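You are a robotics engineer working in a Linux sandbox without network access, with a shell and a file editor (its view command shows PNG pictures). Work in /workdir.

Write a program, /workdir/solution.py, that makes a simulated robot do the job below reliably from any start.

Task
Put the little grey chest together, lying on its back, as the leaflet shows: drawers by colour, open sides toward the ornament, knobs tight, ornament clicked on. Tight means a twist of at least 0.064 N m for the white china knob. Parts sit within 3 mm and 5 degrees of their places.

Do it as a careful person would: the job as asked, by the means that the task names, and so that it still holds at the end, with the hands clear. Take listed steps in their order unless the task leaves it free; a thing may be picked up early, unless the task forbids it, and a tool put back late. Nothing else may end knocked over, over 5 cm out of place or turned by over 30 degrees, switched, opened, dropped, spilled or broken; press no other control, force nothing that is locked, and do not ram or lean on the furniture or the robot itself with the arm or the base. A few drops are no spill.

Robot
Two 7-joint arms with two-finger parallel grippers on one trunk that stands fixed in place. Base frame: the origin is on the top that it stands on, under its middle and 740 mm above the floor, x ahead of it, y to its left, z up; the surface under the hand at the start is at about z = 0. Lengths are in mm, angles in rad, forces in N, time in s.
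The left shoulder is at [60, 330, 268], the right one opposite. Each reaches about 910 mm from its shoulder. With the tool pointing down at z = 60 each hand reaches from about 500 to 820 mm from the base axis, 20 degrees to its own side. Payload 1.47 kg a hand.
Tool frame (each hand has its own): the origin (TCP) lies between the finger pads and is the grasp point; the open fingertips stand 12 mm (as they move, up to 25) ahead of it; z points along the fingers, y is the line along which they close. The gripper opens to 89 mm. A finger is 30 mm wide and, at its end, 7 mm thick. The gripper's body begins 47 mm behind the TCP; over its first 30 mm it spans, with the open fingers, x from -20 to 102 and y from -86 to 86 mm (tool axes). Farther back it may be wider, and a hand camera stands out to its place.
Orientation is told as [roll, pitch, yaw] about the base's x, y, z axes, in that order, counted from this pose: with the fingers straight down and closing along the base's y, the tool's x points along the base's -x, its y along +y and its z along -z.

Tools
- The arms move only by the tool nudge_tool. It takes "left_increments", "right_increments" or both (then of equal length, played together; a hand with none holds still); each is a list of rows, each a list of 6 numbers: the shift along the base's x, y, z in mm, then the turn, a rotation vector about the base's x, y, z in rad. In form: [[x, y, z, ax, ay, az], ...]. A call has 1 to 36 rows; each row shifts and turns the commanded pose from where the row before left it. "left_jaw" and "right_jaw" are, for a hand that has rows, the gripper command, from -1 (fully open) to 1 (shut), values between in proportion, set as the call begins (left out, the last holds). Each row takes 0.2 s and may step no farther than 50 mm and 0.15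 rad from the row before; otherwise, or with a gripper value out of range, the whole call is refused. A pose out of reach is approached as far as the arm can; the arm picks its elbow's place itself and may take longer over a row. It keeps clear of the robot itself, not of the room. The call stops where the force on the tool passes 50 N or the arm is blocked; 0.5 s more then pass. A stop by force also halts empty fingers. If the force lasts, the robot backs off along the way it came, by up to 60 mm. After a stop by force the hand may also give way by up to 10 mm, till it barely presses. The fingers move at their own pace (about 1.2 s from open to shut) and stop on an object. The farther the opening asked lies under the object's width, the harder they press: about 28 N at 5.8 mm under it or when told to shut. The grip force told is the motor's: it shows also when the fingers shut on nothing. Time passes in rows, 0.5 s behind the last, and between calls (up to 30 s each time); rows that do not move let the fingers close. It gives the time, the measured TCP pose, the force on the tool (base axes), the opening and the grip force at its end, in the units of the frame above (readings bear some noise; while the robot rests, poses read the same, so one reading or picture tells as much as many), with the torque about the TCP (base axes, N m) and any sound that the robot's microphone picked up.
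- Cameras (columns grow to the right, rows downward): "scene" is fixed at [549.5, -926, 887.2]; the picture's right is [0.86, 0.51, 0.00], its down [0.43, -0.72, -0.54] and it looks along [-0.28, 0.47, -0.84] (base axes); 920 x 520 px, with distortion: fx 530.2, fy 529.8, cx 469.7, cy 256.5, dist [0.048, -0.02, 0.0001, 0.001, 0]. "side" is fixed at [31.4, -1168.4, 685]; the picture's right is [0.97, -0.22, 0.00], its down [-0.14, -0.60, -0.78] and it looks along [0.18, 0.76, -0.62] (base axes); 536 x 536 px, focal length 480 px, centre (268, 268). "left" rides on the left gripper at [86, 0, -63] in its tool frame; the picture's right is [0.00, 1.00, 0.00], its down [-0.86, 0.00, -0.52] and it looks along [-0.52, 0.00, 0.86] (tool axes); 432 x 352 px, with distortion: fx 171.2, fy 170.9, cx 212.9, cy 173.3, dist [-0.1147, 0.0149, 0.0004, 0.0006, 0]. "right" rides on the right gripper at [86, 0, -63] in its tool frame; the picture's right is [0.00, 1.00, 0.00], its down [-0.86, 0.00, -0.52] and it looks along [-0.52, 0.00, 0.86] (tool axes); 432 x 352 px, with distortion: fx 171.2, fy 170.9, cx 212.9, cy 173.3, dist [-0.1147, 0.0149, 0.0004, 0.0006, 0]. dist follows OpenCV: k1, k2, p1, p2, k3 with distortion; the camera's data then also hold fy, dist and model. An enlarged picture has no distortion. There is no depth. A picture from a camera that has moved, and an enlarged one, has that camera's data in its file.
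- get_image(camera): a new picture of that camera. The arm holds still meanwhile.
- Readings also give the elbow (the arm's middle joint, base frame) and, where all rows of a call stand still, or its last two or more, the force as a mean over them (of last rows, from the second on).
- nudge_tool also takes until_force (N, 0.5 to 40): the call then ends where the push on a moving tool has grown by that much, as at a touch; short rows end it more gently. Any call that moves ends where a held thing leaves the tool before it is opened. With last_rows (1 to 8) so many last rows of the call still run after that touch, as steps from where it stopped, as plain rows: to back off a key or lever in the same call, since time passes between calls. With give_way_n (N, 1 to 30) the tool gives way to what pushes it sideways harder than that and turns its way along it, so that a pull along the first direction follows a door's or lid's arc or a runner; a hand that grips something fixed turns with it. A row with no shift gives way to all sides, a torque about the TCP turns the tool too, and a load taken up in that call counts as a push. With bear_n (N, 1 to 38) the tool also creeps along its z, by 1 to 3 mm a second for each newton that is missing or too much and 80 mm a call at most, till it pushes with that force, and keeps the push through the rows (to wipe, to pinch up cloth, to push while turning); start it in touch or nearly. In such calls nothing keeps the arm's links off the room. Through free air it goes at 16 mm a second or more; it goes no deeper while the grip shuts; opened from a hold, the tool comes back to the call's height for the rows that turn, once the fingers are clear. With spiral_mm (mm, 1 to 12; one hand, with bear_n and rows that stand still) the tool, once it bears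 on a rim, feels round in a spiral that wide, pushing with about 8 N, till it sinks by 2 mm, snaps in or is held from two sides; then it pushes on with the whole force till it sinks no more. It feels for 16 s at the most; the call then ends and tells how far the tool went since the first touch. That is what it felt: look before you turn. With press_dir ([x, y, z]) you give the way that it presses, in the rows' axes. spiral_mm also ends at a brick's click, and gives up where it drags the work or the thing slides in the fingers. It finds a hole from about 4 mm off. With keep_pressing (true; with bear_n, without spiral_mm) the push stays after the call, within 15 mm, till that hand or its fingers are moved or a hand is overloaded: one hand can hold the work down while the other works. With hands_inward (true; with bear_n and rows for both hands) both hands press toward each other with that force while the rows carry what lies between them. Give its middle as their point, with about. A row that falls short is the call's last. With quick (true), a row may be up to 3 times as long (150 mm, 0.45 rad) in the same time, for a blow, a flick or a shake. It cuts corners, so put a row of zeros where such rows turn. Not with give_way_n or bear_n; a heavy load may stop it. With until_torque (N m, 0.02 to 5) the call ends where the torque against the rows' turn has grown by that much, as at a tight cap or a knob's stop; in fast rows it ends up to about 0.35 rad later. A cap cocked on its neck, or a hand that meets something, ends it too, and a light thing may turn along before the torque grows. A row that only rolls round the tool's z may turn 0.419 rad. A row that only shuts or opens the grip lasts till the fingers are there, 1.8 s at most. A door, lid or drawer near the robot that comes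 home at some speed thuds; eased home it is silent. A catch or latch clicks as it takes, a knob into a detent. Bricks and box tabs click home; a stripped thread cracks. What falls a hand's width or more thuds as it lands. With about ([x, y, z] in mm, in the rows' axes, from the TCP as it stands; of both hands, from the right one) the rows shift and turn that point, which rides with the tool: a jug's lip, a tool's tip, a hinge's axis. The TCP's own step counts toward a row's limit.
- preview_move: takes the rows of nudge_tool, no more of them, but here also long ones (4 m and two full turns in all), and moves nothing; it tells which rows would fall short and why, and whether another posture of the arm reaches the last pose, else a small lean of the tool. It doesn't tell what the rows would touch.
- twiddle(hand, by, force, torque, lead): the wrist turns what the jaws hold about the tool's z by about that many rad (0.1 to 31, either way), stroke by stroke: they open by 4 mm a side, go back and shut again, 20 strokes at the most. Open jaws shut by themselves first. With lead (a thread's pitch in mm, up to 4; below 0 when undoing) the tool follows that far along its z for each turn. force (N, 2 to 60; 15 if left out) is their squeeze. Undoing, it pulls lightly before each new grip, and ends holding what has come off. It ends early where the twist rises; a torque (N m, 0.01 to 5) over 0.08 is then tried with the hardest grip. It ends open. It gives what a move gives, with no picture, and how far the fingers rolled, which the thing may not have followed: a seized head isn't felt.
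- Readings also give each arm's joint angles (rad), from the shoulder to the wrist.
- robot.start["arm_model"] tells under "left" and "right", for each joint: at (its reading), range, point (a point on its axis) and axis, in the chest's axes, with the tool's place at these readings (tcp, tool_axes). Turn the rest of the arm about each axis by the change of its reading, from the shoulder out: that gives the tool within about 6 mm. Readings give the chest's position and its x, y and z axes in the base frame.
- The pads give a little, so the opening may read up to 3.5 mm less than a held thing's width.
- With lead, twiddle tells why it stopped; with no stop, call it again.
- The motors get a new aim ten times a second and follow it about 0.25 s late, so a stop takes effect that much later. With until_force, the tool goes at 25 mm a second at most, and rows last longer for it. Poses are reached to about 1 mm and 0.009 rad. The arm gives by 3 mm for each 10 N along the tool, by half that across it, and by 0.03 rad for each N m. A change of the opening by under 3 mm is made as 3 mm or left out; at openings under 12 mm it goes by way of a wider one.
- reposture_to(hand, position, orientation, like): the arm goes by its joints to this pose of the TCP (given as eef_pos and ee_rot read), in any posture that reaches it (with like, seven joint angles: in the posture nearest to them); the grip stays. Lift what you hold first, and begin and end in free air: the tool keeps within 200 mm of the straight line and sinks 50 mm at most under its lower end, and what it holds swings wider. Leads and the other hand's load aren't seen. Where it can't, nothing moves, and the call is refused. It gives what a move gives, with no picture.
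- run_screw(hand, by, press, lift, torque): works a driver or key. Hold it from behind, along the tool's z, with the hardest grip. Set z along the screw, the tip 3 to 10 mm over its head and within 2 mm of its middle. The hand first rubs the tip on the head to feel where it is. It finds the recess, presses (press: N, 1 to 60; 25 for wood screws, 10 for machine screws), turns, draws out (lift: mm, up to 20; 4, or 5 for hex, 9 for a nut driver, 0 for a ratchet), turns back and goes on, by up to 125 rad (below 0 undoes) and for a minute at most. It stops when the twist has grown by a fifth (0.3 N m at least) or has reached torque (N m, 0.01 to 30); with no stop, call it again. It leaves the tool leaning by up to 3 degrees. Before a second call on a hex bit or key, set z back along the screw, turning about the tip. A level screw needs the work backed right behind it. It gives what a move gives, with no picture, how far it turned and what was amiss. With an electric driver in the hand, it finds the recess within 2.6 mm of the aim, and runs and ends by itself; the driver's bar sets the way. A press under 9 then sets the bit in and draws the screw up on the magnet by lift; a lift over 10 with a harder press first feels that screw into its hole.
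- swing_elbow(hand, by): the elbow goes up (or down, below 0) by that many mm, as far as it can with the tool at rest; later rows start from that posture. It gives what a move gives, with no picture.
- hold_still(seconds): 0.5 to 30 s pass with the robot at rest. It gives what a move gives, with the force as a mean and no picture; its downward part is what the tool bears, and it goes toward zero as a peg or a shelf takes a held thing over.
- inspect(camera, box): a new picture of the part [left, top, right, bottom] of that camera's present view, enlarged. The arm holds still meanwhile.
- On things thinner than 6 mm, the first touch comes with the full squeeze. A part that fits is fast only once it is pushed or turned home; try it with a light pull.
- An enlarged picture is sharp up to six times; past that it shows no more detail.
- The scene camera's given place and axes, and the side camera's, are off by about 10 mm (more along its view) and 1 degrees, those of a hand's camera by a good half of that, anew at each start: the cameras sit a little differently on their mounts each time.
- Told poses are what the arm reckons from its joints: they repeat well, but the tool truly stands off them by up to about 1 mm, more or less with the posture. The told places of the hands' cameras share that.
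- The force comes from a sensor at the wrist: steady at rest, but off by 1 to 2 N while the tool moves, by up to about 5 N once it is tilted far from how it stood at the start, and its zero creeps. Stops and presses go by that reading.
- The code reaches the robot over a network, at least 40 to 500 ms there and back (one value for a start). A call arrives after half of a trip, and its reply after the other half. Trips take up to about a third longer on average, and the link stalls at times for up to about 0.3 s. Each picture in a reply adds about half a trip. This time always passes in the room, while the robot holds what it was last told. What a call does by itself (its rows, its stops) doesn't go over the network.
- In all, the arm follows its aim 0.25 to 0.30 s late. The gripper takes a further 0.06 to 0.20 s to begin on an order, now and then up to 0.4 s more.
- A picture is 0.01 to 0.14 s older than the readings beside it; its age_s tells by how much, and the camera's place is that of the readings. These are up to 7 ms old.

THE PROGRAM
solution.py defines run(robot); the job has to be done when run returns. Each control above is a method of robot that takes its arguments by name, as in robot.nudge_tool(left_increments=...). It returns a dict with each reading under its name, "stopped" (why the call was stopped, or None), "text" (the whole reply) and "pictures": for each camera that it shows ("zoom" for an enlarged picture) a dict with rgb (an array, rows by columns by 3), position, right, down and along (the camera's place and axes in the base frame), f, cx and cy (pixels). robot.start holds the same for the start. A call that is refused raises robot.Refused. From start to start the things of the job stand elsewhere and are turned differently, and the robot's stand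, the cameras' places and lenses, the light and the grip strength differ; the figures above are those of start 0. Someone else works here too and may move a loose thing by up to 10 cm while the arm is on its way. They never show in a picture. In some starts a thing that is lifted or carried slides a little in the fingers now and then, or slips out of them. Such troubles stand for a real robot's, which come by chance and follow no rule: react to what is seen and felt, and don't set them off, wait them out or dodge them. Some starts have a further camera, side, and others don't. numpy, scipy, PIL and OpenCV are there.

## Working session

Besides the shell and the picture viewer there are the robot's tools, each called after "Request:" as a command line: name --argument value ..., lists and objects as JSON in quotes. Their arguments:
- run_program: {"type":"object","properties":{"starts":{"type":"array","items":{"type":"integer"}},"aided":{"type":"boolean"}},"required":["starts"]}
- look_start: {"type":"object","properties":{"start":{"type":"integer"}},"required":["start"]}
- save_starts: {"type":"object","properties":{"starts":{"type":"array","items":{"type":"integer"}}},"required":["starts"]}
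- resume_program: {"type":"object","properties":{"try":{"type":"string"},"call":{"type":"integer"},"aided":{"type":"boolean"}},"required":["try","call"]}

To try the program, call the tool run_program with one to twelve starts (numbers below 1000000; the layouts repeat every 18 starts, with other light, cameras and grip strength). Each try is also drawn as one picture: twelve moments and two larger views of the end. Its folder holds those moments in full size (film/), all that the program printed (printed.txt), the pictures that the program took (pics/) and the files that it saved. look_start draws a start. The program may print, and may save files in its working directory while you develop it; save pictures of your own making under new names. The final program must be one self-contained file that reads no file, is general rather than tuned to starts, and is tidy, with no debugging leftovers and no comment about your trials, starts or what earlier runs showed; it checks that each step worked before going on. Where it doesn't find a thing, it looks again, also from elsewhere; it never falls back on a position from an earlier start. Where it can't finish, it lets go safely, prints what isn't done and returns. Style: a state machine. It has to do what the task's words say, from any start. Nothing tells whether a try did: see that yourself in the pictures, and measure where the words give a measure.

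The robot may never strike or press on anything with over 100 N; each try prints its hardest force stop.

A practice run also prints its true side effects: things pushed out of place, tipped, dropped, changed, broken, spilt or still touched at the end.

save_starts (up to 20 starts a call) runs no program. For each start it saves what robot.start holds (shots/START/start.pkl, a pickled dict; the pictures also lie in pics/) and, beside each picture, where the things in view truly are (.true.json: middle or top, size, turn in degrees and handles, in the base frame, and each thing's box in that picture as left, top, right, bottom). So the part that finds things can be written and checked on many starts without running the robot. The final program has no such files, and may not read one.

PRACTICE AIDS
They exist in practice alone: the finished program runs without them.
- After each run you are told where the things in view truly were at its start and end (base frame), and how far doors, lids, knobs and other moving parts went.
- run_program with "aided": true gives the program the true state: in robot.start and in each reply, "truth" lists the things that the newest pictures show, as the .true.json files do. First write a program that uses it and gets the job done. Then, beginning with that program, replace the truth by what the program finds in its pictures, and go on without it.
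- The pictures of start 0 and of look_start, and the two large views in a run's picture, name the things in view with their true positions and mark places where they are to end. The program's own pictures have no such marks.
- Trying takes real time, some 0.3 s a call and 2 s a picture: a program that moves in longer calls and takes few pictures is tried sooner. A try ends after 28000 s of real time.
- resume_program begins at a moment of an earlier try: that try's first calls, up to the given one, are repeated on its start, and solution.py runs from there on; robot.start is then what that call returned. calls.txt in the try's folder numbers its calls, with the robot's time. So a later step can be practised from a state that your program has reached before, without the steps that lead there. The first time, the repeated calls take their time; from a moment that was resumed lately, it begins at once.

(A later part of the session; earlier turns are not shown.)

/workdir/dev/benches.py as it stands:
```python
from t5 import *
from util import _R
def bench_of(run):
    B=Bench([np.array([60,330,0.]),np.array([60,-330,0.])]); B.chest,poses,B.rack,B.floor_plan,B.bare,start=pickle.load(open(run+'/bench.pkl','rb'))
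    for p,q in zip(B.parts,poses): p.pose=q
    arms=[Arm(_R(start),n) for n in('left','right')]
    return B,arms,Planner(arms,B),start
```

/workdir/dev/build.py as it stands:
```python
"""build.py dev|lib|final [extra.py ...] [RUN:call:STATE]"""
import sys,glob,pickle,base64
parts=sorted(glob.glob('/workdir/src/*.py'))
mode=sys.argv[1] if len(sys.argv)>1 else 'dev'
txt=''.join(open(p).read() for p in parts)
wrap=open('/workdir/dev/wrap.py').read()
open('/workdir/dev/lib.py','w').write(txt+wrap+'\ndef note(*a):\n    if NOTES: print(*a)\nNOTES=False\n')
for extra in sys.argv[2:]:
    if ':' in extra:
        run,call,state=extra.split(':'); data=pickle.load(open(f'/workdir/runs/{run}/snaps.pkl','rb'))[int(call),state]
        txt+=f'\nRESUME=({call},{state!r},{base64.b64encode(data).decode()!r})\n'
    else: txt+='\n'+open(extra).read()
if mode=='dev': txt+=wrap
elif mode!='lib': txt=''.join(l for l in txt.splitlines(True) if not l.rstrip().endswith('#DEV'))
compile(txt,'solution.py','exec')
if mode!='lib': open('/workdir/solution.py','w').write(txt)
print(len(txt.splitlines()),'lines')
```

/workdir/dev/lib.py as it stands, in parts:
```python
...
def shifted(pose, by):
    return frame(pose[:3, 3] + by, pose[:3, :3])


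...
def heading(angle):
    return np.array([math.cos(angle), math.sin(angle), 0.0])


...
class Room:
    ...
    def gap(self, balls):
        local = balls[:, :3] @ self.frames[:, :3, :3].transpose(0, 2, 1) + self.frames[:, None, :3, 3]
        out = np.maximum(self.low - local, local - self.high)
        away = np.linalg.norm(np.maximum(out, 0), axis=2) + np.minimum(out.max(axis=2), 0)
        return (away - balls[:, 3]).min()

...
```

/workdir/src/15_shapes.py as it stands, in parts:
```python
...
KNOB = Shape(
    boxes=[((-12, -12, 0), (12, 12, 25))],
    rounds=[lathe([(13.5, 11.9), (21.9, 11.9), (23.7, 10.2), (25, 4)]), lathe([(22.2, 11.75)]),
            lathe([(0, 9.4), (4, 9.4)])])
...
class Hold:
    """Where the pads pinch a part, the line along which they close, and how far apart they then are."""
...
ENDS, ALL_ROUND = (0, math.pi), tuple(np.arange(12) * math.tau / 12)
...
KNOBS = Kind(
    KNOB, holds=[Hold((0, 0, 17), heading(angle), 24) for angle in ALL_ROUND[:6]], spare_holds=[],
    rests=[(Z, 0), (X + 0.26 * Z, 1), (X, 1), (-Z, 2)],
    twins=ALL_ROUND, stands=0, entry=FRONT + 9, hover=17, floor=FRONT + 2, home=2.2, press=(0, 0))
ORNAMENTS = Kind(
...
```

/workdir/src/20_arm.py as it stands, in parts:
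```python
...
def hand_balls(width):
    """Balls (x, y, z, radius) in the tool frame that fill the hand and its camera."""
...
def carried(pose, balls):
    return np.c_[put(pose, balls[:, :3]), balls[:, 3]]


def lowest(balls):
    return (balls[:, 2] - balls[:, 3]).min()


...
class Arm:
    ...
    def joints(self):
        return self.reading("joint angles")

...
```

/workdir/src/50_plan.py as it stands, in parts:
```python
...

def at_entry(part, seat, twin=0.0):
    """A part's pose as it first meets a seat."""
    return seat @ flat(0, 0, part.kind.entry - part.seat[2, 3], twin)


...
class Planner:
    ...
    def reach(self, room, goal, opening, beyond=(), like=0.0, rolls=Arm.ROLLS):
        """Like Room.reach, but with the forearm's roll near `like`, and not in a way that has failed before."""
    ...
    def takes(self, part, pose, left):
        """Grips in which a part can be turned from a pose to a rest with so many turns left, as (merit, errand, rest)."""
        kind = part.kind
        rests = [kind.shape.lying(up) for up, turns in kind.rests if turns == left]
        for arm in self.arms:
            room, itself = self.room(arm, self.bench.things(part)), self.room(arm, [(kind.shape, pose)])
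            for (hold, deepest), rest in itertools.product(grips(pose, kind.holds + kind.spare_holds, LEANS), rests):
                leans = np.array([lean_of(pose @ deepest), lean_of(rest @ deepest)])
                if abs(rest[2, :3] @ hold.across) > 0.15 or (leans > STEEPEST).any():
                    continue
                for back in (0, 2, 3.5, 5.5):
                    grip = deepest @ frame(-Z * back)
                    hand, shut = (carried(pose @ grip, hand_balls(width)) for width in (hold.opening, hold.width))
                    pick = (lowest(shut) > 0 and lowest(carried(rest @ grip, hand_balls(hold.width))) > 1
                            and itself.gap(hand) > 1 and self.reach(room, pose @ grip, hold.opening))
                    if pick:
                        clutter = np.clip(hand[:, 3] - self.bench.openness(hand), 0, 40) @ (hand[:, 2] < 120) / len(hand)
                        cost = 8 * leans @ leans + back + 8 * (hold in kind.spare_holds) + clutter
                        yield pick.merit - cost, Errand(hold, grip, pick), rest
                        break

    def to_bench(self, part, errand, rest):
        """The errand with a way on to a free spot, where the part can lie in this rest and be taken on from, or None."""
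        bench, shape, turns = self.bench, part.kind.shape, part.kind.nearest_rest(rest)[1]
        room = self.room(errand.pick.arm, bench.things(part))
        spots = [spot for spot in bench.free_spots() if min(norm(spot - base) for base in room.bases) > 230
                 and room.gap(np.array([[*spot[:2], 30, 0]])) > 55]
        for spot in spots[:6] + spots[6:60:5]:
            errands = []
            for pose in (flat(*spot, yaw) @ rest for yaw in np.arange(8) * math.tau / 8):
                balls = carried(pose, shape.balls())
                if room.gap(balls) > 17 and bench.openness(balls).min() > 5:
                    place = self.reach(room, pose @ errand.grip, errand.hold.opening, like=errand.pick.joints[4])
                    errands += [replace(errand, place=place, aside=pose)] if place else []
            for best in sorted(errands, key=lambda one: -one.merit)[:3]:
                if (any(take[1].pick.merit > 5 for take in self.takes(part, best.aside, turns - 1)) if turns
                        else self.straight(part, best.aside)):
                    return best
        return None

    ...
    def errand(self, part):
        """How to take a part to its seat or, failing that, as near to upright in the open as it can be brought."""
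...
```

```bash
cd /workdir/dev; export OMP_NUM_THREADS=1; (for k in drawer knob; do timeout 280 python t42.py 0 $k; done > /tmp/a.txt 2>&1 &  for k in drawer knob; do timeout 280 python t42.py 1 $k; done > /tmp/b.txt 2>&1; wait); cat /tmp/a.txt /tmp/b.txt | sed 's/| r /|/g' | sort -s -k1,1n | cut -c1-210
```

```text
18 |l7>1r28>0r28 |l28>0r28 |l9>0r28 |l20>0r28 |l26>0r28 |l19>0r28  t7
18 |r18>0r28 |r26>0r28 |NONE[143, -558]d8 |r28>0r28 |r28>0r28 |r23>0r28 |r26>1l12>0r28  t36
19 |l28>0r28 |NONE[179, 459]d7 |l10>0l28 |l15*>0r28 |l28>0r28 |l28>0r28  t8
19 |l26>0l28 |l9>0l28 |r11>0l28 |NONE[253, -87]d8 |l28>0r28 |l10>0r28 |r28>1r25>0l28  t38
20 |l7>0l28 |l28>0l28 |l11>0r28 |l28>0l28 |l22>0r28 |l7>0r28  t4
20 |NONE[273, -91]d8 |r16>0l28 |r28>0r28 |l28>0l28 |NONE[279, 85]d8 |NONE[171, -89]d8 |r26>1l26>0l28  t102
21 |l28>0r28 |l17>1r15*>0l28 |l18>0l28 |l11>0r28 |l28>0r28 |l28>0r28  t8
21 |l26>0r28 |NONE[386, 169]d4 |NONE[260, 54]d5 |l28>0r28 |NONE[297, -22]d7 |NONE[185, 182]d5 |l26>1l8*>0l28  t76
22 |l24>0r28 |l4>0r24 |r-10>0r28 |l19>0r27 |l26>0l24 |l28>0l28  t6
22 |r21>0r28 |NONE[158, -347]d4 |r28>0r28 |r28>0r28 |NONE[216, -583]d8 |NONE[354, -394]d5 |r28>1l22>0r28  t42
23 |l25>0r11 |r26>0r28 |r9>0r12 |r26>0r28 |l28>1r9>0r-8 |l28>0l28  t10
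23 |NONE[250, -218]d7 |NONE[265, -147]d7 |NONE[277, -142]d8 |l26>0l28 |NONE[356, -257]d7 |NONE[293, -392]d8 |r28>1l20>0l17  t135
24 |r25>0r28 |l14>0r28 |r19>1l26>0r28 |l28>0r28 |r15*>0r28 |l26>0r28  t5
24 |r26>0r28 |r-23>0r28 |NONE[201, -646]d7 |NONE[200, -626]d7 |r28>0r28 |r15*>0r28 |r28>1l24>0r28  t39
25 |l11>0l28 |l-30*>1l28>0l28 |l14>0l28 |l-8*>0l28 |l28>1l16>0r28 |r28>0r28  t9
26 |l21>0l20 |l26>0r28 |NONE[363, -98]d6 |l28>0l28 |l28>0r28 |l26>0r28  t7
26 |NONE[224, -387]d6 |r26>0r28 |NONE[185, -429]d8 |r26>0l28 |r28>0r28 |r-8*>0r28 |r22>1r15*>0r28  t49
27 |r23>0r-8 |r8>0r1 |r17>0r2 |r28>0r28 |l12>0r28 |l-9>0l28  t15
28 |l14>1l21>0l28 |r28>1r24>0l18 |NONE[374, 168]d4 |l8>0r18 |l28>1l21>0l28 |r28>0l18  t9
29 |l28>0r28 |r-9>0l28 |l19>0l28 |l28>1r18>0r12 |l28>0r22 |r26>0l28  t7
31 |l28>1r23>0r24 |r28>0r28 |r4>0r28 |l26>0l28 |l23>0l28 |l28>0l28  t9
32 |l23>0r28 |l-18>1r18>0l28 |l4>0l28 |l20>0r28 |r9>0r28 |l28>0l28  t6
33 |r26>0r28 |r13>1r10>0r2 |r12>0r23 |l27>0r28 |r24>0l28 |l28>0r28  t9
34 |NONE[265, -74]d6 |r13>0r28 |r27>0r28 |l28>0r28 |r26>0r28 |l24>0r28  t9
35 |l28>0l28 |l12>0r28 |r8>0r1 |r13>0r22 |l28>0l28 |l28>0l28  t11
```

```bash
cd /workdir; python - <<'E'
from dev.ed import *
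sub('15_shapes.py','''    KNOB, holds=[Hold((0, 0, 17), heading(angle), 24) for angle in ALL_ROUND[:6]], spare_holds=[],
''','''    KNOB, holds=[Hold((0, 0, 17), heading(angle), 24) for angle in ALL_ROUND[:6]],
    spare_holds=[Hold((0, 0, 13.5), heading(angle), 24) for angle in ALL_ROUND[:6]],
''')
sub('50_plan.py','''                    hand, shut = (carried(pose @ grip, hand_balls(width)) for width in (hold.opening, hold.width))
                    pick = (lowest(shut) > 0 and lowest(carried(rest @ grip, hand_balls(hold.width))) > 1
                            and itself.gap(hand) > 1 and self.reach(room, pose @ grip, hold.opening))
''','''                    hand, fall = carried(pose @ grip, hand_balls(hold.opening)), short_of_bench(rest @ grip, hold)
                    pick = (short_of_bench(pose @ grip, hold) < 1 and fall < 6 and itself.gap(hand) > 1
                            and self.reach(room, pose @ grip, hold.opening))
''','''leans @ leans + back + 8''','''leans @ leans + back + 2 * fall + 8''','''                    place = self.reach(room, pose @ errand.grip, errand.hold.opening, like=errand.pick.joints[4])
''','''                    goal = shifted(pose @ errand.grip, Z * short_of_bench(pose @ errand.grip, errand.hold))
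                    place = self.reach(room, goal, errand.hold.opening, like=errand.pick.joints[4])
''','''def at_entry(''','''def short_of_bench(pose, hold):
    """By how much the tool has to stay above a pose for its shut fingers to be 1 mm clear of the bench."""
    return max(0.0, 1 - lowest(carried(pose, hand_balls(hold.width))))


def at_entry(''')
E
python dev/build.py lib; cd dev;  export OMP_NUM_THREADS=1; (timeout 280 python t42.py 0 knob > /tmp/a.txt 2>&1 &  timeout 280 python t42.py 1 knob > /tmp/b.txt 2>&1; wait); cat /tmp/a.txt /tmp/b.txt | sed 's/| r /|/g' | sort -s -k1,1n | cut -c1-210
```

```text
2022 lines
18 |r18>0r28 |r26>0r28 |r28>1l28>0r28 |r28>0r28 |r28>0r28 |r23>0r28 |r26>1l26>0r28  t14
19 |l26>0l28 |l9>0l28 |r11>0l28 |l26>1l20>0r28 |l28>0r28 |l10>0r28 |r28>1r28>0l28  t22
20 |l26>1l26>0l28 |r16>0l28 |r28>0r28 |l28>0l28 |l28>2r19>1r24>0l28 |r28>1l24>0r28 |r26>1l20>0l28  t36
21 |l26>0r28 |l12>2l26>1r8>0r28 |NONE[260, 54]d5 |l28>0r28 |l25>2l15>1r28>0r28 |NONE[185, 182]d5 |r28>1l24>0l28  t39
22 |r21>0r28 |r-7*>2l28>1r24>0r28 |r28>0r28 |r28>0r28 |r26>1l28>0r28 |NONE[354, -394]d5 |r28>1r27>0r28  t18
23 |l8>2l23>2l23>2l23>2l23>2l23>2|l16>2r20>1l18>0l28 |r12*>1r21>0r28 |l26>0l28 |NONE[356, -257]d7 |r21>1l28>0r18 |r28>1r26>0r26  t80
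24 |r26>0r28 |r-25>0r28 |NONE[201, -646]d7 |r16>2l28>1r28>0r28 |r28>0r28 |r15*>0r28 |r28>1r28>0r28  t16
25 |r26>0l28 |l20>0l28 |r28>2l14>1l28>1l26>0r28 |r12>0r28 |r26>0r28 |r20>0l28 |r28>1l26>0l28  t36
26 |NONE[224, -387]d6 |r26>0r28 |r25>1r28>0r28 |r26>0l28 |r28>0r28 |r-8*>0r28 |r22>1r28>0r28  t21
27 |l28>0r23 |r-1*>0l28 |l24>0r23 |l28>1l11>0l28 |r-9*>1l17>0l28 |r13>2l9>1l28>0l28 |r28>1r8>0r16  t34
28 |r28>0l28 |l14>0l20 |r28>1r10>0l28 |r26>1r10>0l28 |r-12>1r10>0l28 |r5*>1l26>0l11 |r25>1r6>0r28  t24
29 |r21>1r6>0r13 |r23>0l28 |r28>0l28 |r12*>0l28 |r11>1r8>0r28 |r9>1r8>0r28 |r28>1r26>0l8  t25
31 |r-8*>1l22>0r28 |NONE[311, -509]d5 |r-6>1l28>0r28 |r28>1l28>0l28 |r19>1l26>0l28 |r15*>0l28 |r28>1l26>0r28  t21
32 |l24>0l28 |r27>0l28 |l28>0l28 |r28>1l26>0r28 |l26>1r24>0l28 |l28>0l28 |r28>1r28>0l28  t25
34 |r3*>1r26>0r28 |r-14>0r28 |r12>0r28 |r28>1l24>0r28 |r15*>1l24>0r28 |r9>2l28>1l20>0r28 |r26>1r28>0l28  t27
```

```bash
cd /workdir && ls && ls dev src && wc -l src/* && cat dev/build.py && cat dev/p_drop.py
```

```text
dev
pics
runs
shots
solution.py
src
start0
v
dev:
base.py
benches.py
bound.pkl
build.py
calls.py
col.py
drops.py
dump.py
ed.py
good_022.py
kin.py
leaf.py
lib.py
load.py
m6.npy
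meas.py
mont.py
p1.py
p2.py
p_drop.py
p_up.py
probe.py
slips.py
src_bak1
src_bak2
st.py
t10.py
t11.py
t12.py
t13.py
t14.py
t15.py
t16.py
t17.py
t18.py
t19.py
t2.py
t20.py
t21.py
t22.py
t23.py
t24.py
t25.py
t26.py
t27.py
t28.py
t3.py
t30.py
t31.py
t32.py
t33.py
t34.py
t35.py
t36.py
t37.py
t38.py
t39.py
t39f.py
t4.py
t40.py
t41.py
t42.py
t5.py
t6.py
t7.py
t8.py
t9.py
tile.py
tr.py
truth0.pkl
util.py
wrap.py

src:
00_head.py
10_geom.py
15_shapes.py
20_arm.py
25_room.py
30_view.py
32_find.py
35_fit.py
37_tumbled.py
40_bench.py
50_plan.py
55_crew.py
60_job.py
    15 src/00_head.py
    89 src/10_geom.py
   191 src/15_shapes.py
   223 src/20_arm.py
   132 src/25_room.py
    57 src/30_view.py
    95 src/32_find.py
   186 src/35_fit.py
    88 src/37_tumbled.py
   145 src/40_bench.py
   177 src/50_plan.py
   131 src/55_crew.py
   493 src/60_job.py
  2022 total
"""build.py dev|lib|final [extra.py ...] [RUN:call:STATE]"""
import sys,glob,pickle,base64
parts=sorted(glob.glob('/workdir/src/*.py'))
mode=sys.argv[1] if len(sys.argv)>1 else 'dev'
txt=''.join(open(p).read() for p in parts)
wrap=open('/workdir/dev/wrap.py').read()
open('/workdir/dev/lib.py','w').write(txt+wrap+'\ndef note(*a):\n    if NOTES: print(*a)\nNOTES=False\n')
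for extra in sys.argv[2:]:
    if ':' in extra:
        run,call,state=extra.split(':'); data=pickle.load(open(f'/workdir/runs/{run}/snaps.pkl','rb'))[int(call),state]
        txt+=f'\nRESUME=({call},{state!r},{base64.b64encode(data).decode()!r})\n'
    else: txt+='\n'+open(extra).read()
if mode=='dev': txt+=wrap
elif mode!='lib': txt=''.join(l for l in txt.splitlines(True) if not l.rstrip().endswith('#DEV'))
compile(txt,'solution.py','exec')
if mode!='lib': open('/workdir/solution.py','w').write(txt)
print(len(txt.splitlines()),'lines')
import random
class DropJob(Job):
    def rise(self, arm):
        if arm.load and getattr(self,'dropping',False):
            self.dropping=False
            h=random.uniform(30,150)
            n=int(h//14)
            try:
                arm.rows([[0,0,14,0,0,0]]*n)
                part,arm.load=arm.load,None
                side=(np.random.normal(0,4,2) if h>110 else np.zeros(2))
                arm.rows([[*side,14,0,0,0]]*3,arm.width+8)
                arm.rows([[0]*6]*8)
            except Lost: pass
            note('   DROP',self.part.name,round(h))
            self.dropped=True
        Job.rise(self,arm)
def _run(robot):
    job=DropJob(robot); seed=int(abs(job.arms[0].pose[0,3]*1000+job.arms[1].pose[1,3]*77))%100000; random.seed(seed); np.random.seed(seed)
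    snapshot(job,State.SURVEY); job.survey()
    for part in job.bench.parts:
        job.part=part; job.dropping=True; job.dropped=False; job.tries=0
        snapshot(job,State.PICK)
        try:
            if part.pose is None: continue
            job.pick()
        except (Setback,robot.Refused) as e: note('!!!',e)
        if not job.dropped:
            job.arm.set_opening(89) if job.arm.width<80 and job.arm.load else 0
            job.arm.load=None; continue
        last,part.pose=part.pose,None
        snapshot(job,State.FIND_PART)
        try:
            mid=put(last,part.kind.shape.middle)
            next(job.sweep(last))
            word={'white':'knob','wood':'divider','gold':'zzz'}.get(part.colour,part.colour)
            known=[put(p.pose,p.kind.shape.middle) for p in job.bench.parts if p.pose is not None]+getattr(job,'gone',[])
            T=[t for t in LOG.truth if word in t['name'] and (word!='divider' or ('long' in t['name'])==('long' in part.name)) and all(norm(np.array(t['centre'])-k)>12 for k in known)]
            t=min(T,key=lambda t:norm(np.array(t['centre'])-mid),default=None)
            at=np.array(t['centre']) if t else mid
            job.gone=getattr(job,'gone',[])+[at]
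            note('   LANDED',part.name,t,(at-mid).round())
            arm=min(job.arms,key=lambda arm:abs(norm(arm.base-at)-350))
            r=norm(part.kind.shape.high-part.kind.shape.low)/2+12
            for view in job.look_round(arm,at,(0,1.5,3.0,-1.5)):
                job.look_closely(arm,at+np.array(list(itertools.product((-r,r),(-r,r),(0,)))))
        except (Setback,robot.Refused) as e: note('!!!',e)
    snapshot(job,State.FINISH)
```

```bash
cd /workdir && cat src/60_job.py
```

```text
# ---------------------------------------------------------------- the job

# By how much the aim is shifted, in the seat's axes, at each try to enter it.
TRIES = [(0, 0), (0, 0), (0, 0.8), (0, -0.8), (0.9, 0), (-0.9, 0), (0.7, 0.7), (-0.7, -0.7), (0.7, -0.7), (-0.7, 0.7)]
# How a part may have shifted in the fingers: the slack, its swing about the pads, and by what support that has to win.
SHIFTS = [((2.1, 2.1, 0.3, 0.001, 0.002, 0.004), 0, 0), ((2.1, 2.1, 6, 0.001, 0.004, 0.004), 0, 0.05),
          *(((6, 0.5, 6, 0.001, 0.04, 0.004), swing, 0.15 + abs(swing)) for swing in (0, -0.1, 0.1))]
TIGHT = 0.12        # N m, well over the 0.064 that is asked
THREAD = 1.0        # the pitch of the knobs' studs
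SAG = 0.3           # mm by which an arm gives for each newton along the tool
PATIENCE = 12       # setbacks or detours with one part before the job is given up


class State(Enum):
    SURVEY = auto()
    NEXT = auto()
    PICK = auto()
    CARRY = auto()
    AIM = auto()
    INSERT = auto()
    TIGHTEN = auto()
    CLICK = auto()
    CHECK = auto()
    SET_ASIDE = auto()
    RECOVER = auto()
    FIND_PART = auto()
    DRAG = auto()
    FIND_CHEST = auto()
    REROUTE = auto()
    REVISIT = auto()
    PULL_OUT = auto()
    FINISH = auto()
    STOP = auto()


class Job(Crew):
    """The state machine: each state is the method of its name and returns the next state."""

    def __init__(self, robot):
        super().__init__(robot)
        self.part = self.errand = self.arm = None
        self.seat = None        # the part's seat as last sighted from the working hand
        self.tries = 0          # to enter that seat
        self.snapped = False    # whether the part has been heard to snap in
        self.setbacks = []      # with this part, each with the state in which it came
        self.examined = None    # the part's pose as it was last made out from all round
        self.asides = self.drags = 0    # how often it has been set aside and dragged

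    def run(self, state=State.SURVEY):
        while state is not State.STOP:
            snapshot(self, state)  #DEV
            try:
                state = getattr(self, state.name.lower())()
            except (Setback, self.robot.Refused) as trouble:
                print(f"{state.name}: {trouble}")
                note(f"!!! {state.name}: {trouble}")  #DEV
                self.setbacks.append((state, type(trouble)))
                state = State.RECOVER
        missing = [part.name for part in self.bench.parts if not part.done]
        print("Not done: " + ", ".join(missing) if missing else "The chest is put together.")

    # ---- getting to know the bench

    def survey(self):
        """Looks over the bench, fits the cameras to the chest and finds the parts."""
        for arm in self.arms:
            x, y, _ = arm.pose[:3, 3]
            arm.move(frame((min(x, 400), y, 340), arm.pose[:3, :3]), 40)
        for arm in sorted(self.arms, key=lambda arm: arm.side * arm.pose[1, 3]):
            self.park(arm)
        views = {arm: list(filter(None, [self.look_from(arm, pose) for pose in self.stations(arm)]))
                 for arm in self.arms}
        everything = sum(views.values(), [])
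        if not self.bench.find_chest(everything):
            raise Setback("the chest is not in sight")
        nearer, farther = sorted(self.arms, key=lambda arm: norm(arm.base - self.bench.chest[:3, 3]))
        self.calibrate(nearer, views[nearer], STANDING * [1, 1, 0.3, 0.3, 0.3, 1])
        self.calibrate(farther, views[farther], np.array([0.6, 0.6, 0.5, 0.002, 0.002, 0.003]))
        self.bench.find_all(everything)
        return State.NEXT

    def calibrate(self, arm, survey_views, slack):
        """Finds how a camera truly sits on its hand, from pictures of the chest taken all round it."""
        views = list(self.look_round(arm, put(self.bench.chest, Z * RIM), (0, 1.5, 3.0, -1.5)))
        views += [view for view in survey_views if view.sees(put(self.bench.chest, CHEST.corners)).sum() >= 6]
        result = fit(views, CHEST, self.bench.chest, slack, calibrate=True)
        note("   mount", arm.name, len(views), round(result.support, 2), result.mount[:3, 3].round(2), (1e3 * turn_of(result.mount[:3, :3])).round(1), result.pose[:3, 3].round(2))  #DEV
        if result.support < 0.6:
            raise Setback(f"the {arm.name} camera's pictures of the chest do not agree")
        arm.mount = result.mount
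        self.bench.chest = slid(self.bench.chest, result.pose)
        for view in survey_views:
            view.mount = arm.mount

    def next(self):
        """Turns to the leaflet's next part."""
        self.part = next((part for part in self.bench.parts if not part.done), None)
        self.tries = self.asides = self.drags = 0
        self.snapped, self.setbacks = False, []
        return State.PICK if self.part else State.FINISH

    # ---- taking a part

    def pick(self):
        """Looks at the part from close by, closes the fingers on it and lifts it."""
        part, shape = self.part, self.part.kind.shape
        if part.pose is None:
            return State.FIND_PART
        errand = self.errand = self.planner.errand(part)
        arm = self.arm = errand.pick.arm
        note("   errand", arm.name, errand.pick.joints.round(2), round(errand.pick.merit), round(errand.place.merit), errand.aside is not None, part.pose[:3, 3].round())  #DEV
        self.rise(arm)
        arm.set_opening(errand.hold.opening)
        self.come_near(errand.pick)
        planned, views = part.pose, [self.look(arm)]
        seen = self.bench.best_fit(part, views, planned, STANDING * [1, 1, 0.3, 1, 1, 1])
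        note("   seen", round(seen.support, 2), seen.count, difference(seen.pose, planned).round(3))  #DEV
        if seen.support > 0.7:
            part.pose = seen.pose
        elif not self.bench.find(part, views, region_round(planned, 190),
                                 [shifted(planned, put(planned, shape.middle) * [-1, -1, 0])], {}):
            raise Lost(f"the {part.name} is not where it was")
        views += self.look_closely(arm, put(part.pose, shape.surround(14)))
        seen = Fit(part.pose)
        for slack in (NEARLY, NEARLY, FIRM):
            seen = fit(views, shape, seen.pose, slack, self.bench.things(part))
        note("   close", round(seen.support, 2), seen.count, difference(seen.pose, part.pose).round(3))  #DEV
        if seen.support < 0.55:
            raise Lost(f"what lies there does not look like the {part.name}")
        part.pose = part.kind.nearest_twin(slid(part.pose, seen.pose), planned)
        if apart(part.pose, planned, 60) > 18:
            raise Setback(f"the {part.name} lies otherwise than it did")
        with self.following(errand.pick):
            arm.go(part.pose @ errand.grip @ frame(-Z * 32), 12, until_force=15)
            self.grasp(part.pose @ errand.grip)
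        if lean_of(arm.aim) > 0.25:
            arm.move(shifted(arm.aim, 70 * Z), 14)
        self.rise(arm)
        return State.CARRY if errand.aside is None else State.SET_ASIDE

    def grasp(self, goal):
        """Goes the last bit to a pose and closes the fingers on the part."""
        arm, part, hold = self.arm, self.part, self.errand.hold
        arm.go(goal, 4, until_force=6)
        arm.set_opening(0)
        note("   grip", arm.width, (inverse(goal) @ arm.pose)[:3, 3].round(2), arm.reading("force"))  #DEV
        if abs(arm.width - hold.width) > 3:
            width = arm.width
            arm.set_opening(hold.opening if width > 2 else 0)
            raise Lost(f"the fingers closed to {width:.0f} mm, not on the {part.name}")
        held = inverse(self.errand.grip)
        held = shifted(held, (put(inverse(arm.pose) @ part.pose, hold.centre) - put(held, hold.centre)) * [1, 0, 1])
        arm.load, arm.gripped, arm.taken, arm.held = part, arm.width, held, held

    def set_aside(self):
        """Puts the part down on a free spot, to be taken again."""
        arm, errand = self.arm, self.errand
        self.come_near(errand.place)
        self.measure_grip([self.look(arm)])
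        goal = errand.aside @ inverse(arm.held)
        if arm.move(shifted(goal, 10 * Z), 6, until_force=8):
            arm.move(shifted(goal, -3 * Z), 0.7, until_force=4)
        note("   aside", (inverse(goal) @ arm.pose)[:3, 3].round(2), arm.reading("force"), errand.aside[:3, 3].round())  #DEV
        self.part.pose, arm.load = errand.aside, None
        arm.set_opening(errand.hold.opening)
        self.asides += 1
        return State.PICK if self.asides < PATIENCE else State.FINISH

    # ---- putting it in

    def carry(self):
        """Brings the part over the chest and makes sure that the chest is still there."""
        self.come_near(self.errand.place)
        self.sight_chest([self.look(self.arm)], NEARLY)
        self.seat = self.bench.chest @ self.part.seat
        return State.AIM

    def sight_chest(self, views, slack):
        """Fits the chest with what is in it to these views, and returns its pose as they show it."""
        arm, bench = self.arm, self.bench
        held = [(self.part.kind.shape, arm.pose @ arm.held)] if arm.load else []
        chest = fit(views, bench.assembly(), bench.chest, slack, held + bench.loose(self.part))
        note("   chest", round(chest.support, 2), chest.count, difference(chest.pose, bench.chest).round(3))  #DEV
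        doubted_before = any(trouble is ChestLost for _, trouble in self.setbacks)
        if chest.support < (0.45 if doubted_before else 0.62):
            raise ChestLost("the chest is not where it was")
        bench.chest = slid(bench.chest, chest.pose)
        return chest.pose

    def entry_pose(self):
        """The tool's pose at which the held part meets its seat."""
        return at_entry(self.part, self.seat, self.errand.twin) @ inverse(self.arm.held)

    def aim(self):
        """Holds the part over its seat and measures both in the same pictures."""
        arm, kind = self.arm, self.part.kind
        for _ in range(3):
            known = self.measure_grip([self.look(arm)])
            if lean_of(self.entry_pose()) > 0.3:
                raise Setback(f"the {self.part.name} has swung round in the fingers")
            arm.go(shifted(self.entry_pose(), Z * (kind.hover + 6 * (not known))), 12, until_force=10)
            views = [self.look(arm)]
            mouth = put(self.seat, kind.shape.corners) * [1, 1, 0] + Z * kind.entry
            views += self.look_closely(arm, np.vstack([put(arm.pose @ arm.held, kind.shape.surround(14)), mouth]))
            known = self.measure_grip(views)
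            self.measure_seat(views)
            if known and apart(shifted(self.entry_pose(), Z * kind.hover), arm.pose, 70) < 4:
                return State.INSERT
        raise Setback(f"the {self.part.name} cannot be made out in the fingers")

    def measure_grip(self, views):
        """Finds how the part sits in the fingers, and tells whether it could be made out there."""
        arm, shape, fits = self.arm, self.part.kind.shape, []
        pads = arm.pose @ frame(Z * (fingertips_ahead(arm.width) - 6))
        for slack, swing, lead in SHIFTS[:None if len(shape.lines) else 2]:
            guess = pads @ frame(rotation=turn(Y * swing)) @ inverse(pads) @ arm.pose
            found = fit(views, shape, guess @ (arm.taken if lead < 0.1 else arm.held), np.array(slack), hinge=pads)
            doubt = lead * (0.2 if self.tries % 3 == 2 else 2 if fits and apart(found.pose, fits[0][1].pose, 60) < 3 else 1)
            fits.append((found.support - doubt, found))
        best = max(fits, key=lambda one: one[0])[1]
        note("   held", [f[1] is best for f in fits].index(True), np.array([f[1].support for f in fits]).round(2), best.count, difference(inverse(arm.pose) @ fits[0][1].pose, arm.taken).round(3), difference(inverse(arm.pose) @ (fits[1][1] if best is fits[0][1] else best).pose, arm.taken).round(3))  #DEV
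        if best.support > 0.35:
            arm.held = inverse(arm.pose) @ best.pose
        return best.support > 0.35

    def measure_seat(self, views):
        """Finds the part's seat: for a knob, the stud of its drawer."""
        arm, chest = self.arm, self.sight_chest(views, FIRM)
        seat = chest @ self.part.seat
        if self.part.kind is KNOBS:
            drawer = fit(views, DRAWER, seat @ frame(Z * (FLOOR - FRONT)), np.array([0.8, 0.8, 0.2, 0.001, 0.001, 0.015]),
                         [(KNOB, arm.pose @ arm.held), (self.bench.assembly(), chest)])
            note("   drawer", round(drawer.support, 2), drawer.count, difference(drawer.pose @ frame(Z * 70), seat).round(3))  #DEV
            seat[:3, 3] = put(drawer.pose, Z * (FRONT - FLOOR))
        self.seat = flat(*seat[:3, 3], yaw_of(seat))

    def insert(self):
        """Lowers the part into its seat and lets go; where it catches, it is lifted and aimed anew."""
        arm, part, kind = self.arm, self.part, self.part.kind
        entry = shifted(self.entry_pose(), self.seat[:3, :2] @ TRIES[self.tries % len(TRIES)])
        top, free_torque = entry[2, 3], arm.reading("ft_torque")
        tips = put(entry, [(x, 0, fingertips_ahead(arm.width)) for x in (-15, 15)])[:, 2].min()
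        way = min(tips - (self.seat[2, 3] - part.seat[2, 3]) - kind.floor, kind.entry - part.seat[2, 3] + 2)
        arm.settle(shifted(entry, 2.5 * Z), put(arm.held, kind.shape.corners[::2]), 0.5)
        note("   aimed", self.foot_error(), arm.reading("force"), arm.reading("ft_torque"))  #DEV
        arm.sink_to(top - min(way, 4), 0.6, until_force=3)
        caught = norm((arm.reading("ft_torque") - free_torque)[:2]) > 0.18 or top - arm.pose[2, 3] < 2.2
        note("   first", not caught, self.foot_error(), arm.reading("force"), arm.reading("ft_torque") - free_torque, bool(arm.reply["stopped"]))  #DEV
        if not caught or kind in (KNOBS, ORNAMENTS):
            arm.sink_to(top - way, 2 if kind.home > 4 else 1, until_force=6)
            note("   down", self.foot_error(), arm.reading("force"), arm.reading("ft_torque") - free_torque, bool(arm.reply["stopped"]))  #DEV
        if top - arm.pose[2, 3] < kind.home:
            arm.sink_to(top + kind.hover, 5)
            self.tries += 1
            if self.tries % 7 == 0:
                raise Setback(f"the {part.name} does not go in")
            return State.AIM
        if arm.pose[2, 3] < top - way - 0.7:
            arm.sink_to(top - way, 2)
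        part.seated, part.pose, arm.load = True, arm.pose @ arm.held, None
        if kind is not KNOBS:
            self.let_go()
        return self.fastening()

    def let_go(self):
        self.arm.load = None
        self.arm.set_opening(self.errand.hold.width + 10)

    def foot_error(self):  #DEV
        e = inverse(at_entry(self.part, self.seat, self.errand.twin)) @ self.arm.pose @ self.arm.held  #DEV
        return np.r_[e[:3, 3], 1e3 * turn_of(e[:3, :3])].round(1)  #DEV
  #DEV
    def fastening(self):
        """The state that follows once the part has been let go in its seat."""
        return {KNOBS: State.TIGHTEN, ORNAMENTS: State.CLICK}.get(self.part.kind, State.CHECK)

    def tighten(self):
        """Screws the knob down till the wrist feels it tight."""
        arm, slide = self.arm, self.arm.held[2, 3] - inverse(self.errand.grip)[2, 3]
        for angle in (2, 12, 12, 12, 12, 12):
            reply = arm.call("twiddle", hand=arm.name, by=angle, lead=THREAD, torque=TIGHT)
            note("   twiddle", self.foot_error(), reply.get("fingers rolled"), reply.get("strokes"), reply["stopped"])  #DEV
            if "rose to the torque" in (reply["stopped"] or ""):
                return State.CHECK
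            if reply["stopped"]:
                raise Blocked(f"the screwing stopped: {reply['stopped']}")
            height = max(arm.aim[2, 3] - slide, KNOBS.floor + fingertips_ahead(0))
            arm.go(pointing_down([*self.seat[:2, 3], height], yaw_of(self.errand.place.goal)), 4, until_force=15)
            arm.held, slide = inverse(self.errand.grip), 0
        raise Setback(f"the {self.part.name} does not come tight")

    def press(self, force=None):
        """Feels how far the part's top stands above its place, then pushes on it with this force, if any."""
        arm, part = self.arm, self.part
        x, opening = part.kind.press
        level = part.seat[2, 3] + part.kind.shape.high[2] + fingertips_ahead(opening)
        clear = max(put(part.pose, part.kind.shape.corners)[:, 2].max() + fingertips_ahead(0), level) + 6
        arm.sink_to(max(clear, arm.aim[2, 3]), 10)
        arm.go(pointing_down(put(self.seat, x * X) * [1, 1, 0] + clear * Z, yaw_of(arm.aim)), 10, until_force=15)
        arm.set_opening(opening)
        arm.sink_to(level - 6, 1.5, until_force=4)
        proud = arm.pose[2, 3] - level
        part.pose = self.seat @ flat(0, 0, max(proud, 0), self.errand.twin)
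        note("   press", force, round(proud, 2), arm.reading("force"))  #DEV
        if force:
            self.snapped |= "snap" in arm.rows([np.zeros(6)] * 10, bear_n=force)["text"]
            note("   pressed", round(arm.pose[2, 3] - level, 2), arm.reading("force"), self.snapped)  #DEV
            arm.sink_to(arm.aim[2, 3] + 4 + SAG * force, 5)
        return proud

    def click(self):
        """Presses the ornament onto its pegs till it snaps."""
        for force in (33, 38):
            if not self.snapped:
                self.press(force)
        if not self.snapped:
            raise Setback("the ornament did not click")
        return State.CHECK

    def check(self):
        """Feels whether the part's top is where it belongs, and pushes it home if it stands proud."""
        part, proud = self.part, self.press()
        if proud > 2 and part.kind is not KNOBS:
            self.press(15)
            proud = self.press()
        if proud > 2:
            raise Setback(f"the {part.name} stands {proud:.0f} mm too high")
        if proud < -4:
            part.seated = False
            raise Lost(f"the {part.name} is not in its seat")
        part.done = True
        return State.NEXT

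    # ---- when something goes wrong

    def recover(self):
        """Chooses what to do about the last setback."""
        part, (state, trouble) = self.part, self.setbacks[-1]
        if state is State.FINISH:
            return State.STOP
        if len(self.setbacks) > (PATIENCE if part else 3):
            return State.FINISH
        if part is None:
            return State.SURVEY
        if issubclass(trouble, ChestLost):
            return State.FIND_CHEST
        if self.arm and self.arm.load:
            return State.REROUTE
        if part.seated:
            if trouble is not Setback:
                self.planner.failed.append(self.errand.place)
            stuck = trouble is Setback and state is not State.PULL_OUT and not self.snapped
            return State.PULL_OUT if stuck else State.REVISIT
        if issubclass(trouble, Lost) and state in (State.AIM, State.INSERT) and part.kind is not KNOBS:
            part.seated = True      # it may have dropped into its seat
            return self.fastening()
        if trouble is Cramped:
            return State.DRAG if part.pose is self.examined else State.FIND_PART
        return State.FIND_PART if trouble is Lost or state is State.DRAG else State.PICK

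    def find_part(self):
        """Looks for the part round where it was last seen, then farther afield; likely places are seen from close by."""
        part, bench, passed = self.part, self.bench, []
        last, part.pose = bench.chest if part.pose is None else part.pose, None
        for views, region in self.sweep(last):
            for _, guess in itertools.islice(bench.candidates(part, views, region, part.kind.all_rests(), {}, 0.65), 4):
                place = put(guess.pose, part.kind.shape.middle)
                if all(norm(place - other) > 25 for other in passed):
                    passed.append(place)
                    if self.examine(guess.pose, [view for view in views if view.sees(place[None])[0]]):
                        return State.PICK
        part.pose = last
        raise Lost(f"the {part.name} is not in sight")

    def examine(self, guess, wide):
        """Adds pictures from all round a guessed pose to these, and tells whether they show the part."""
        part, close = self.part, []
        place = put(guess, part.kind.shape.middle)
        for arm in sorted(self.arms, key=lambda arm: abs(norm(arm.base - place) - 350)):
            if len(close) < 2:
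                self.rise(arm)
                arm.set_opening(89)
                for view in self.look_round(arm, place, (0, 1.5, 3.0, -1.5)):
                    if view.sees(place[None])[0]:
                        wide.append(view)
                        close += self.look_closely(arm, put(guess, part.kind.shape.surround(25)))
        found = bool(wide) and self.bench.make_out(part, wide, close, guess)
        note("   examined", found, len(wide), len(close), place.round(), found and put(part.pose, part.kind.shape.middle).round(1), found and part.pose[2, :3].round(2))  #DEV
        self.examined = part.pose
        return found

    def drag(self):
        """Puts the shut fingers on a part that no hand has room to take, and draws it clear of its neighbours."""
        ways = self.planner.drags(self.part)
        if not ways:
            raise Lost(f"no hand gets at the {self.part.name}")
        reach, shift = ways[self.drags // 2 % len(ways)]
        note("   drag", len(ways), reach.arm.name, reach.goal[:3, 3].round(), shift.round())  #DEV
        arm = self.arm = reach.arm
        self.drags += 1
        self.rise(arm)
        arm.set_opening(0)
        self.come_near(reach)
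        with self.following(reach):
            arm.go(reach.goal, 8, until_force=6)
        arm.sink_to(max(reach.goal[2, 3] - 45, fingertips_ahead(0) + 1), 1.5, until_force=3)
        arm.rows([np.zeros(6)] * 3 + [np.r_[shift / 16, 0, 0, 0]] * 16, bear_n=5, press_dir=[0, 0, -1])
        arm.sink_to(reach.near[2, 3], 10)
        self.part.pose = shifted(self.part.pose, shift)
        return State.FIND_PART

    def find_chest(self):
        """Looks for the chest round where it was last seen, then farther afield."""
        self.rise(self.arm)
        if not any(self.bench.find_chest(*sight) for sight in self.sweep(self.bench.chest)):
            raise ChestLost("the chest is not in sight")
        return State.REROUTE

    def reroute(self):
        """Finds another way for the held part: to its seat, or to the bench to be taken anew."""
        part, errand, (state, _) = self.part, self.errand, self.setbacks[-1]
        if not self.arm.load:
            return State.REVISIT if part.seated else State.PICK
        up = Z if errand.aside is None else errand.aside[2, :3]
        ways = [lambda: self.planner.to_seat(part, errand)] if errand.aside is None else []
        ways.insert(0 if state is State.INSERT or len(self.setbacks) % 3 == 0 else 1,
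                    lambda: self.planner.to_bench(part, errand, part.kind.shape.lying(up)))
        self.errand = next(filter(None, (way() for way in ways)), errand)
        return State.CARRY if self.errand.aside is None else State.SET_ASIDE

    def straddle(self):
        """Feels for the part in its seat, and returns the pose in which the open fingers would have it between them."""
        arm, part = self.arm, self.part
        if self.press() < -4:
            part.seated = False
            raise Lost(f"the {part.name} is not in its seat")
        goal, arm.held = part.pose @ self.errand.grip, inverse(self.errand.grip)
        arm.sink_to(arm.pose[2, 3] + 8, 4)
        self.let_go()
        arm.go(shifted(goal, Z * (arm.aim[2, 3] - goal[2, 3])), 6, until_force=15)
        goal[2, 3] = max(goal[2, 3], part.kind.floor + fingertips_ahead(self.errand.hold.width))
        return goal

    def revisit(self):
        """Comes back, in another posture if need be, to a part that has been let go in its seat."""
        self.let_go()
        self.errand = self.planner.to_seat(self.part, self.errand) or self.errand
        self.carry()
        if self.part.kind is KNOBS:
            self.arm.go(self.straddle(), 4, until_force=6)
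        return self.fastening()

    def pull_out(self):
        """Takes a part that has not gone home out of its seat again."""
        arm, part, kind, goal = self.arm, self.part, self.part.kind, self.straddle()
        if kind is KNOBS:
            arm.go(goal, 4, until_force=6)
            for _ in range(2):
                if arm.call("twiddle", hand=arm.name, by=-22, lead=-THREAD)["stopped"]:
                    break
            goal, part.pose = arm.aim, arm.aim @ inverse(self.errand.grip)
        self.grasp(goal)
        if not arm.sink_to(self.entry_pose()[2, 3] + kind.hover, 3, until_force=12):
            self.let_go()
            raise Setback(f"the {part.name} holds fast")
        part.seated = False
        self.tries += 1
        return State.AIM

    def finish(self):
        """Puts down whatever is still held and takes the hands away."""
        arm, part = self.arm, self.part
        if arm and arm.load:
            with suppress(Setback, self.robot.Refused):
                self.errand = self.planner.to_bench(part, self.errand, part.kind.shape.lying(Z)) or self.errand
                if self.errand.aside is not None:
                    self.set_aside()
        if arm and arm.load:
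            arm.load = None
            arm.sink_to(0, 4, until_force=4)
        if arm and part:
            self.let_go()
            arm.sink_to(max(arm.aim[2, 3], TRAVEL), 20)
            arm.way_in = None
        for arm in self.arms:
            self.park(arm)
        return State.STOP


def run(robot):
    Job(robot).run()
```

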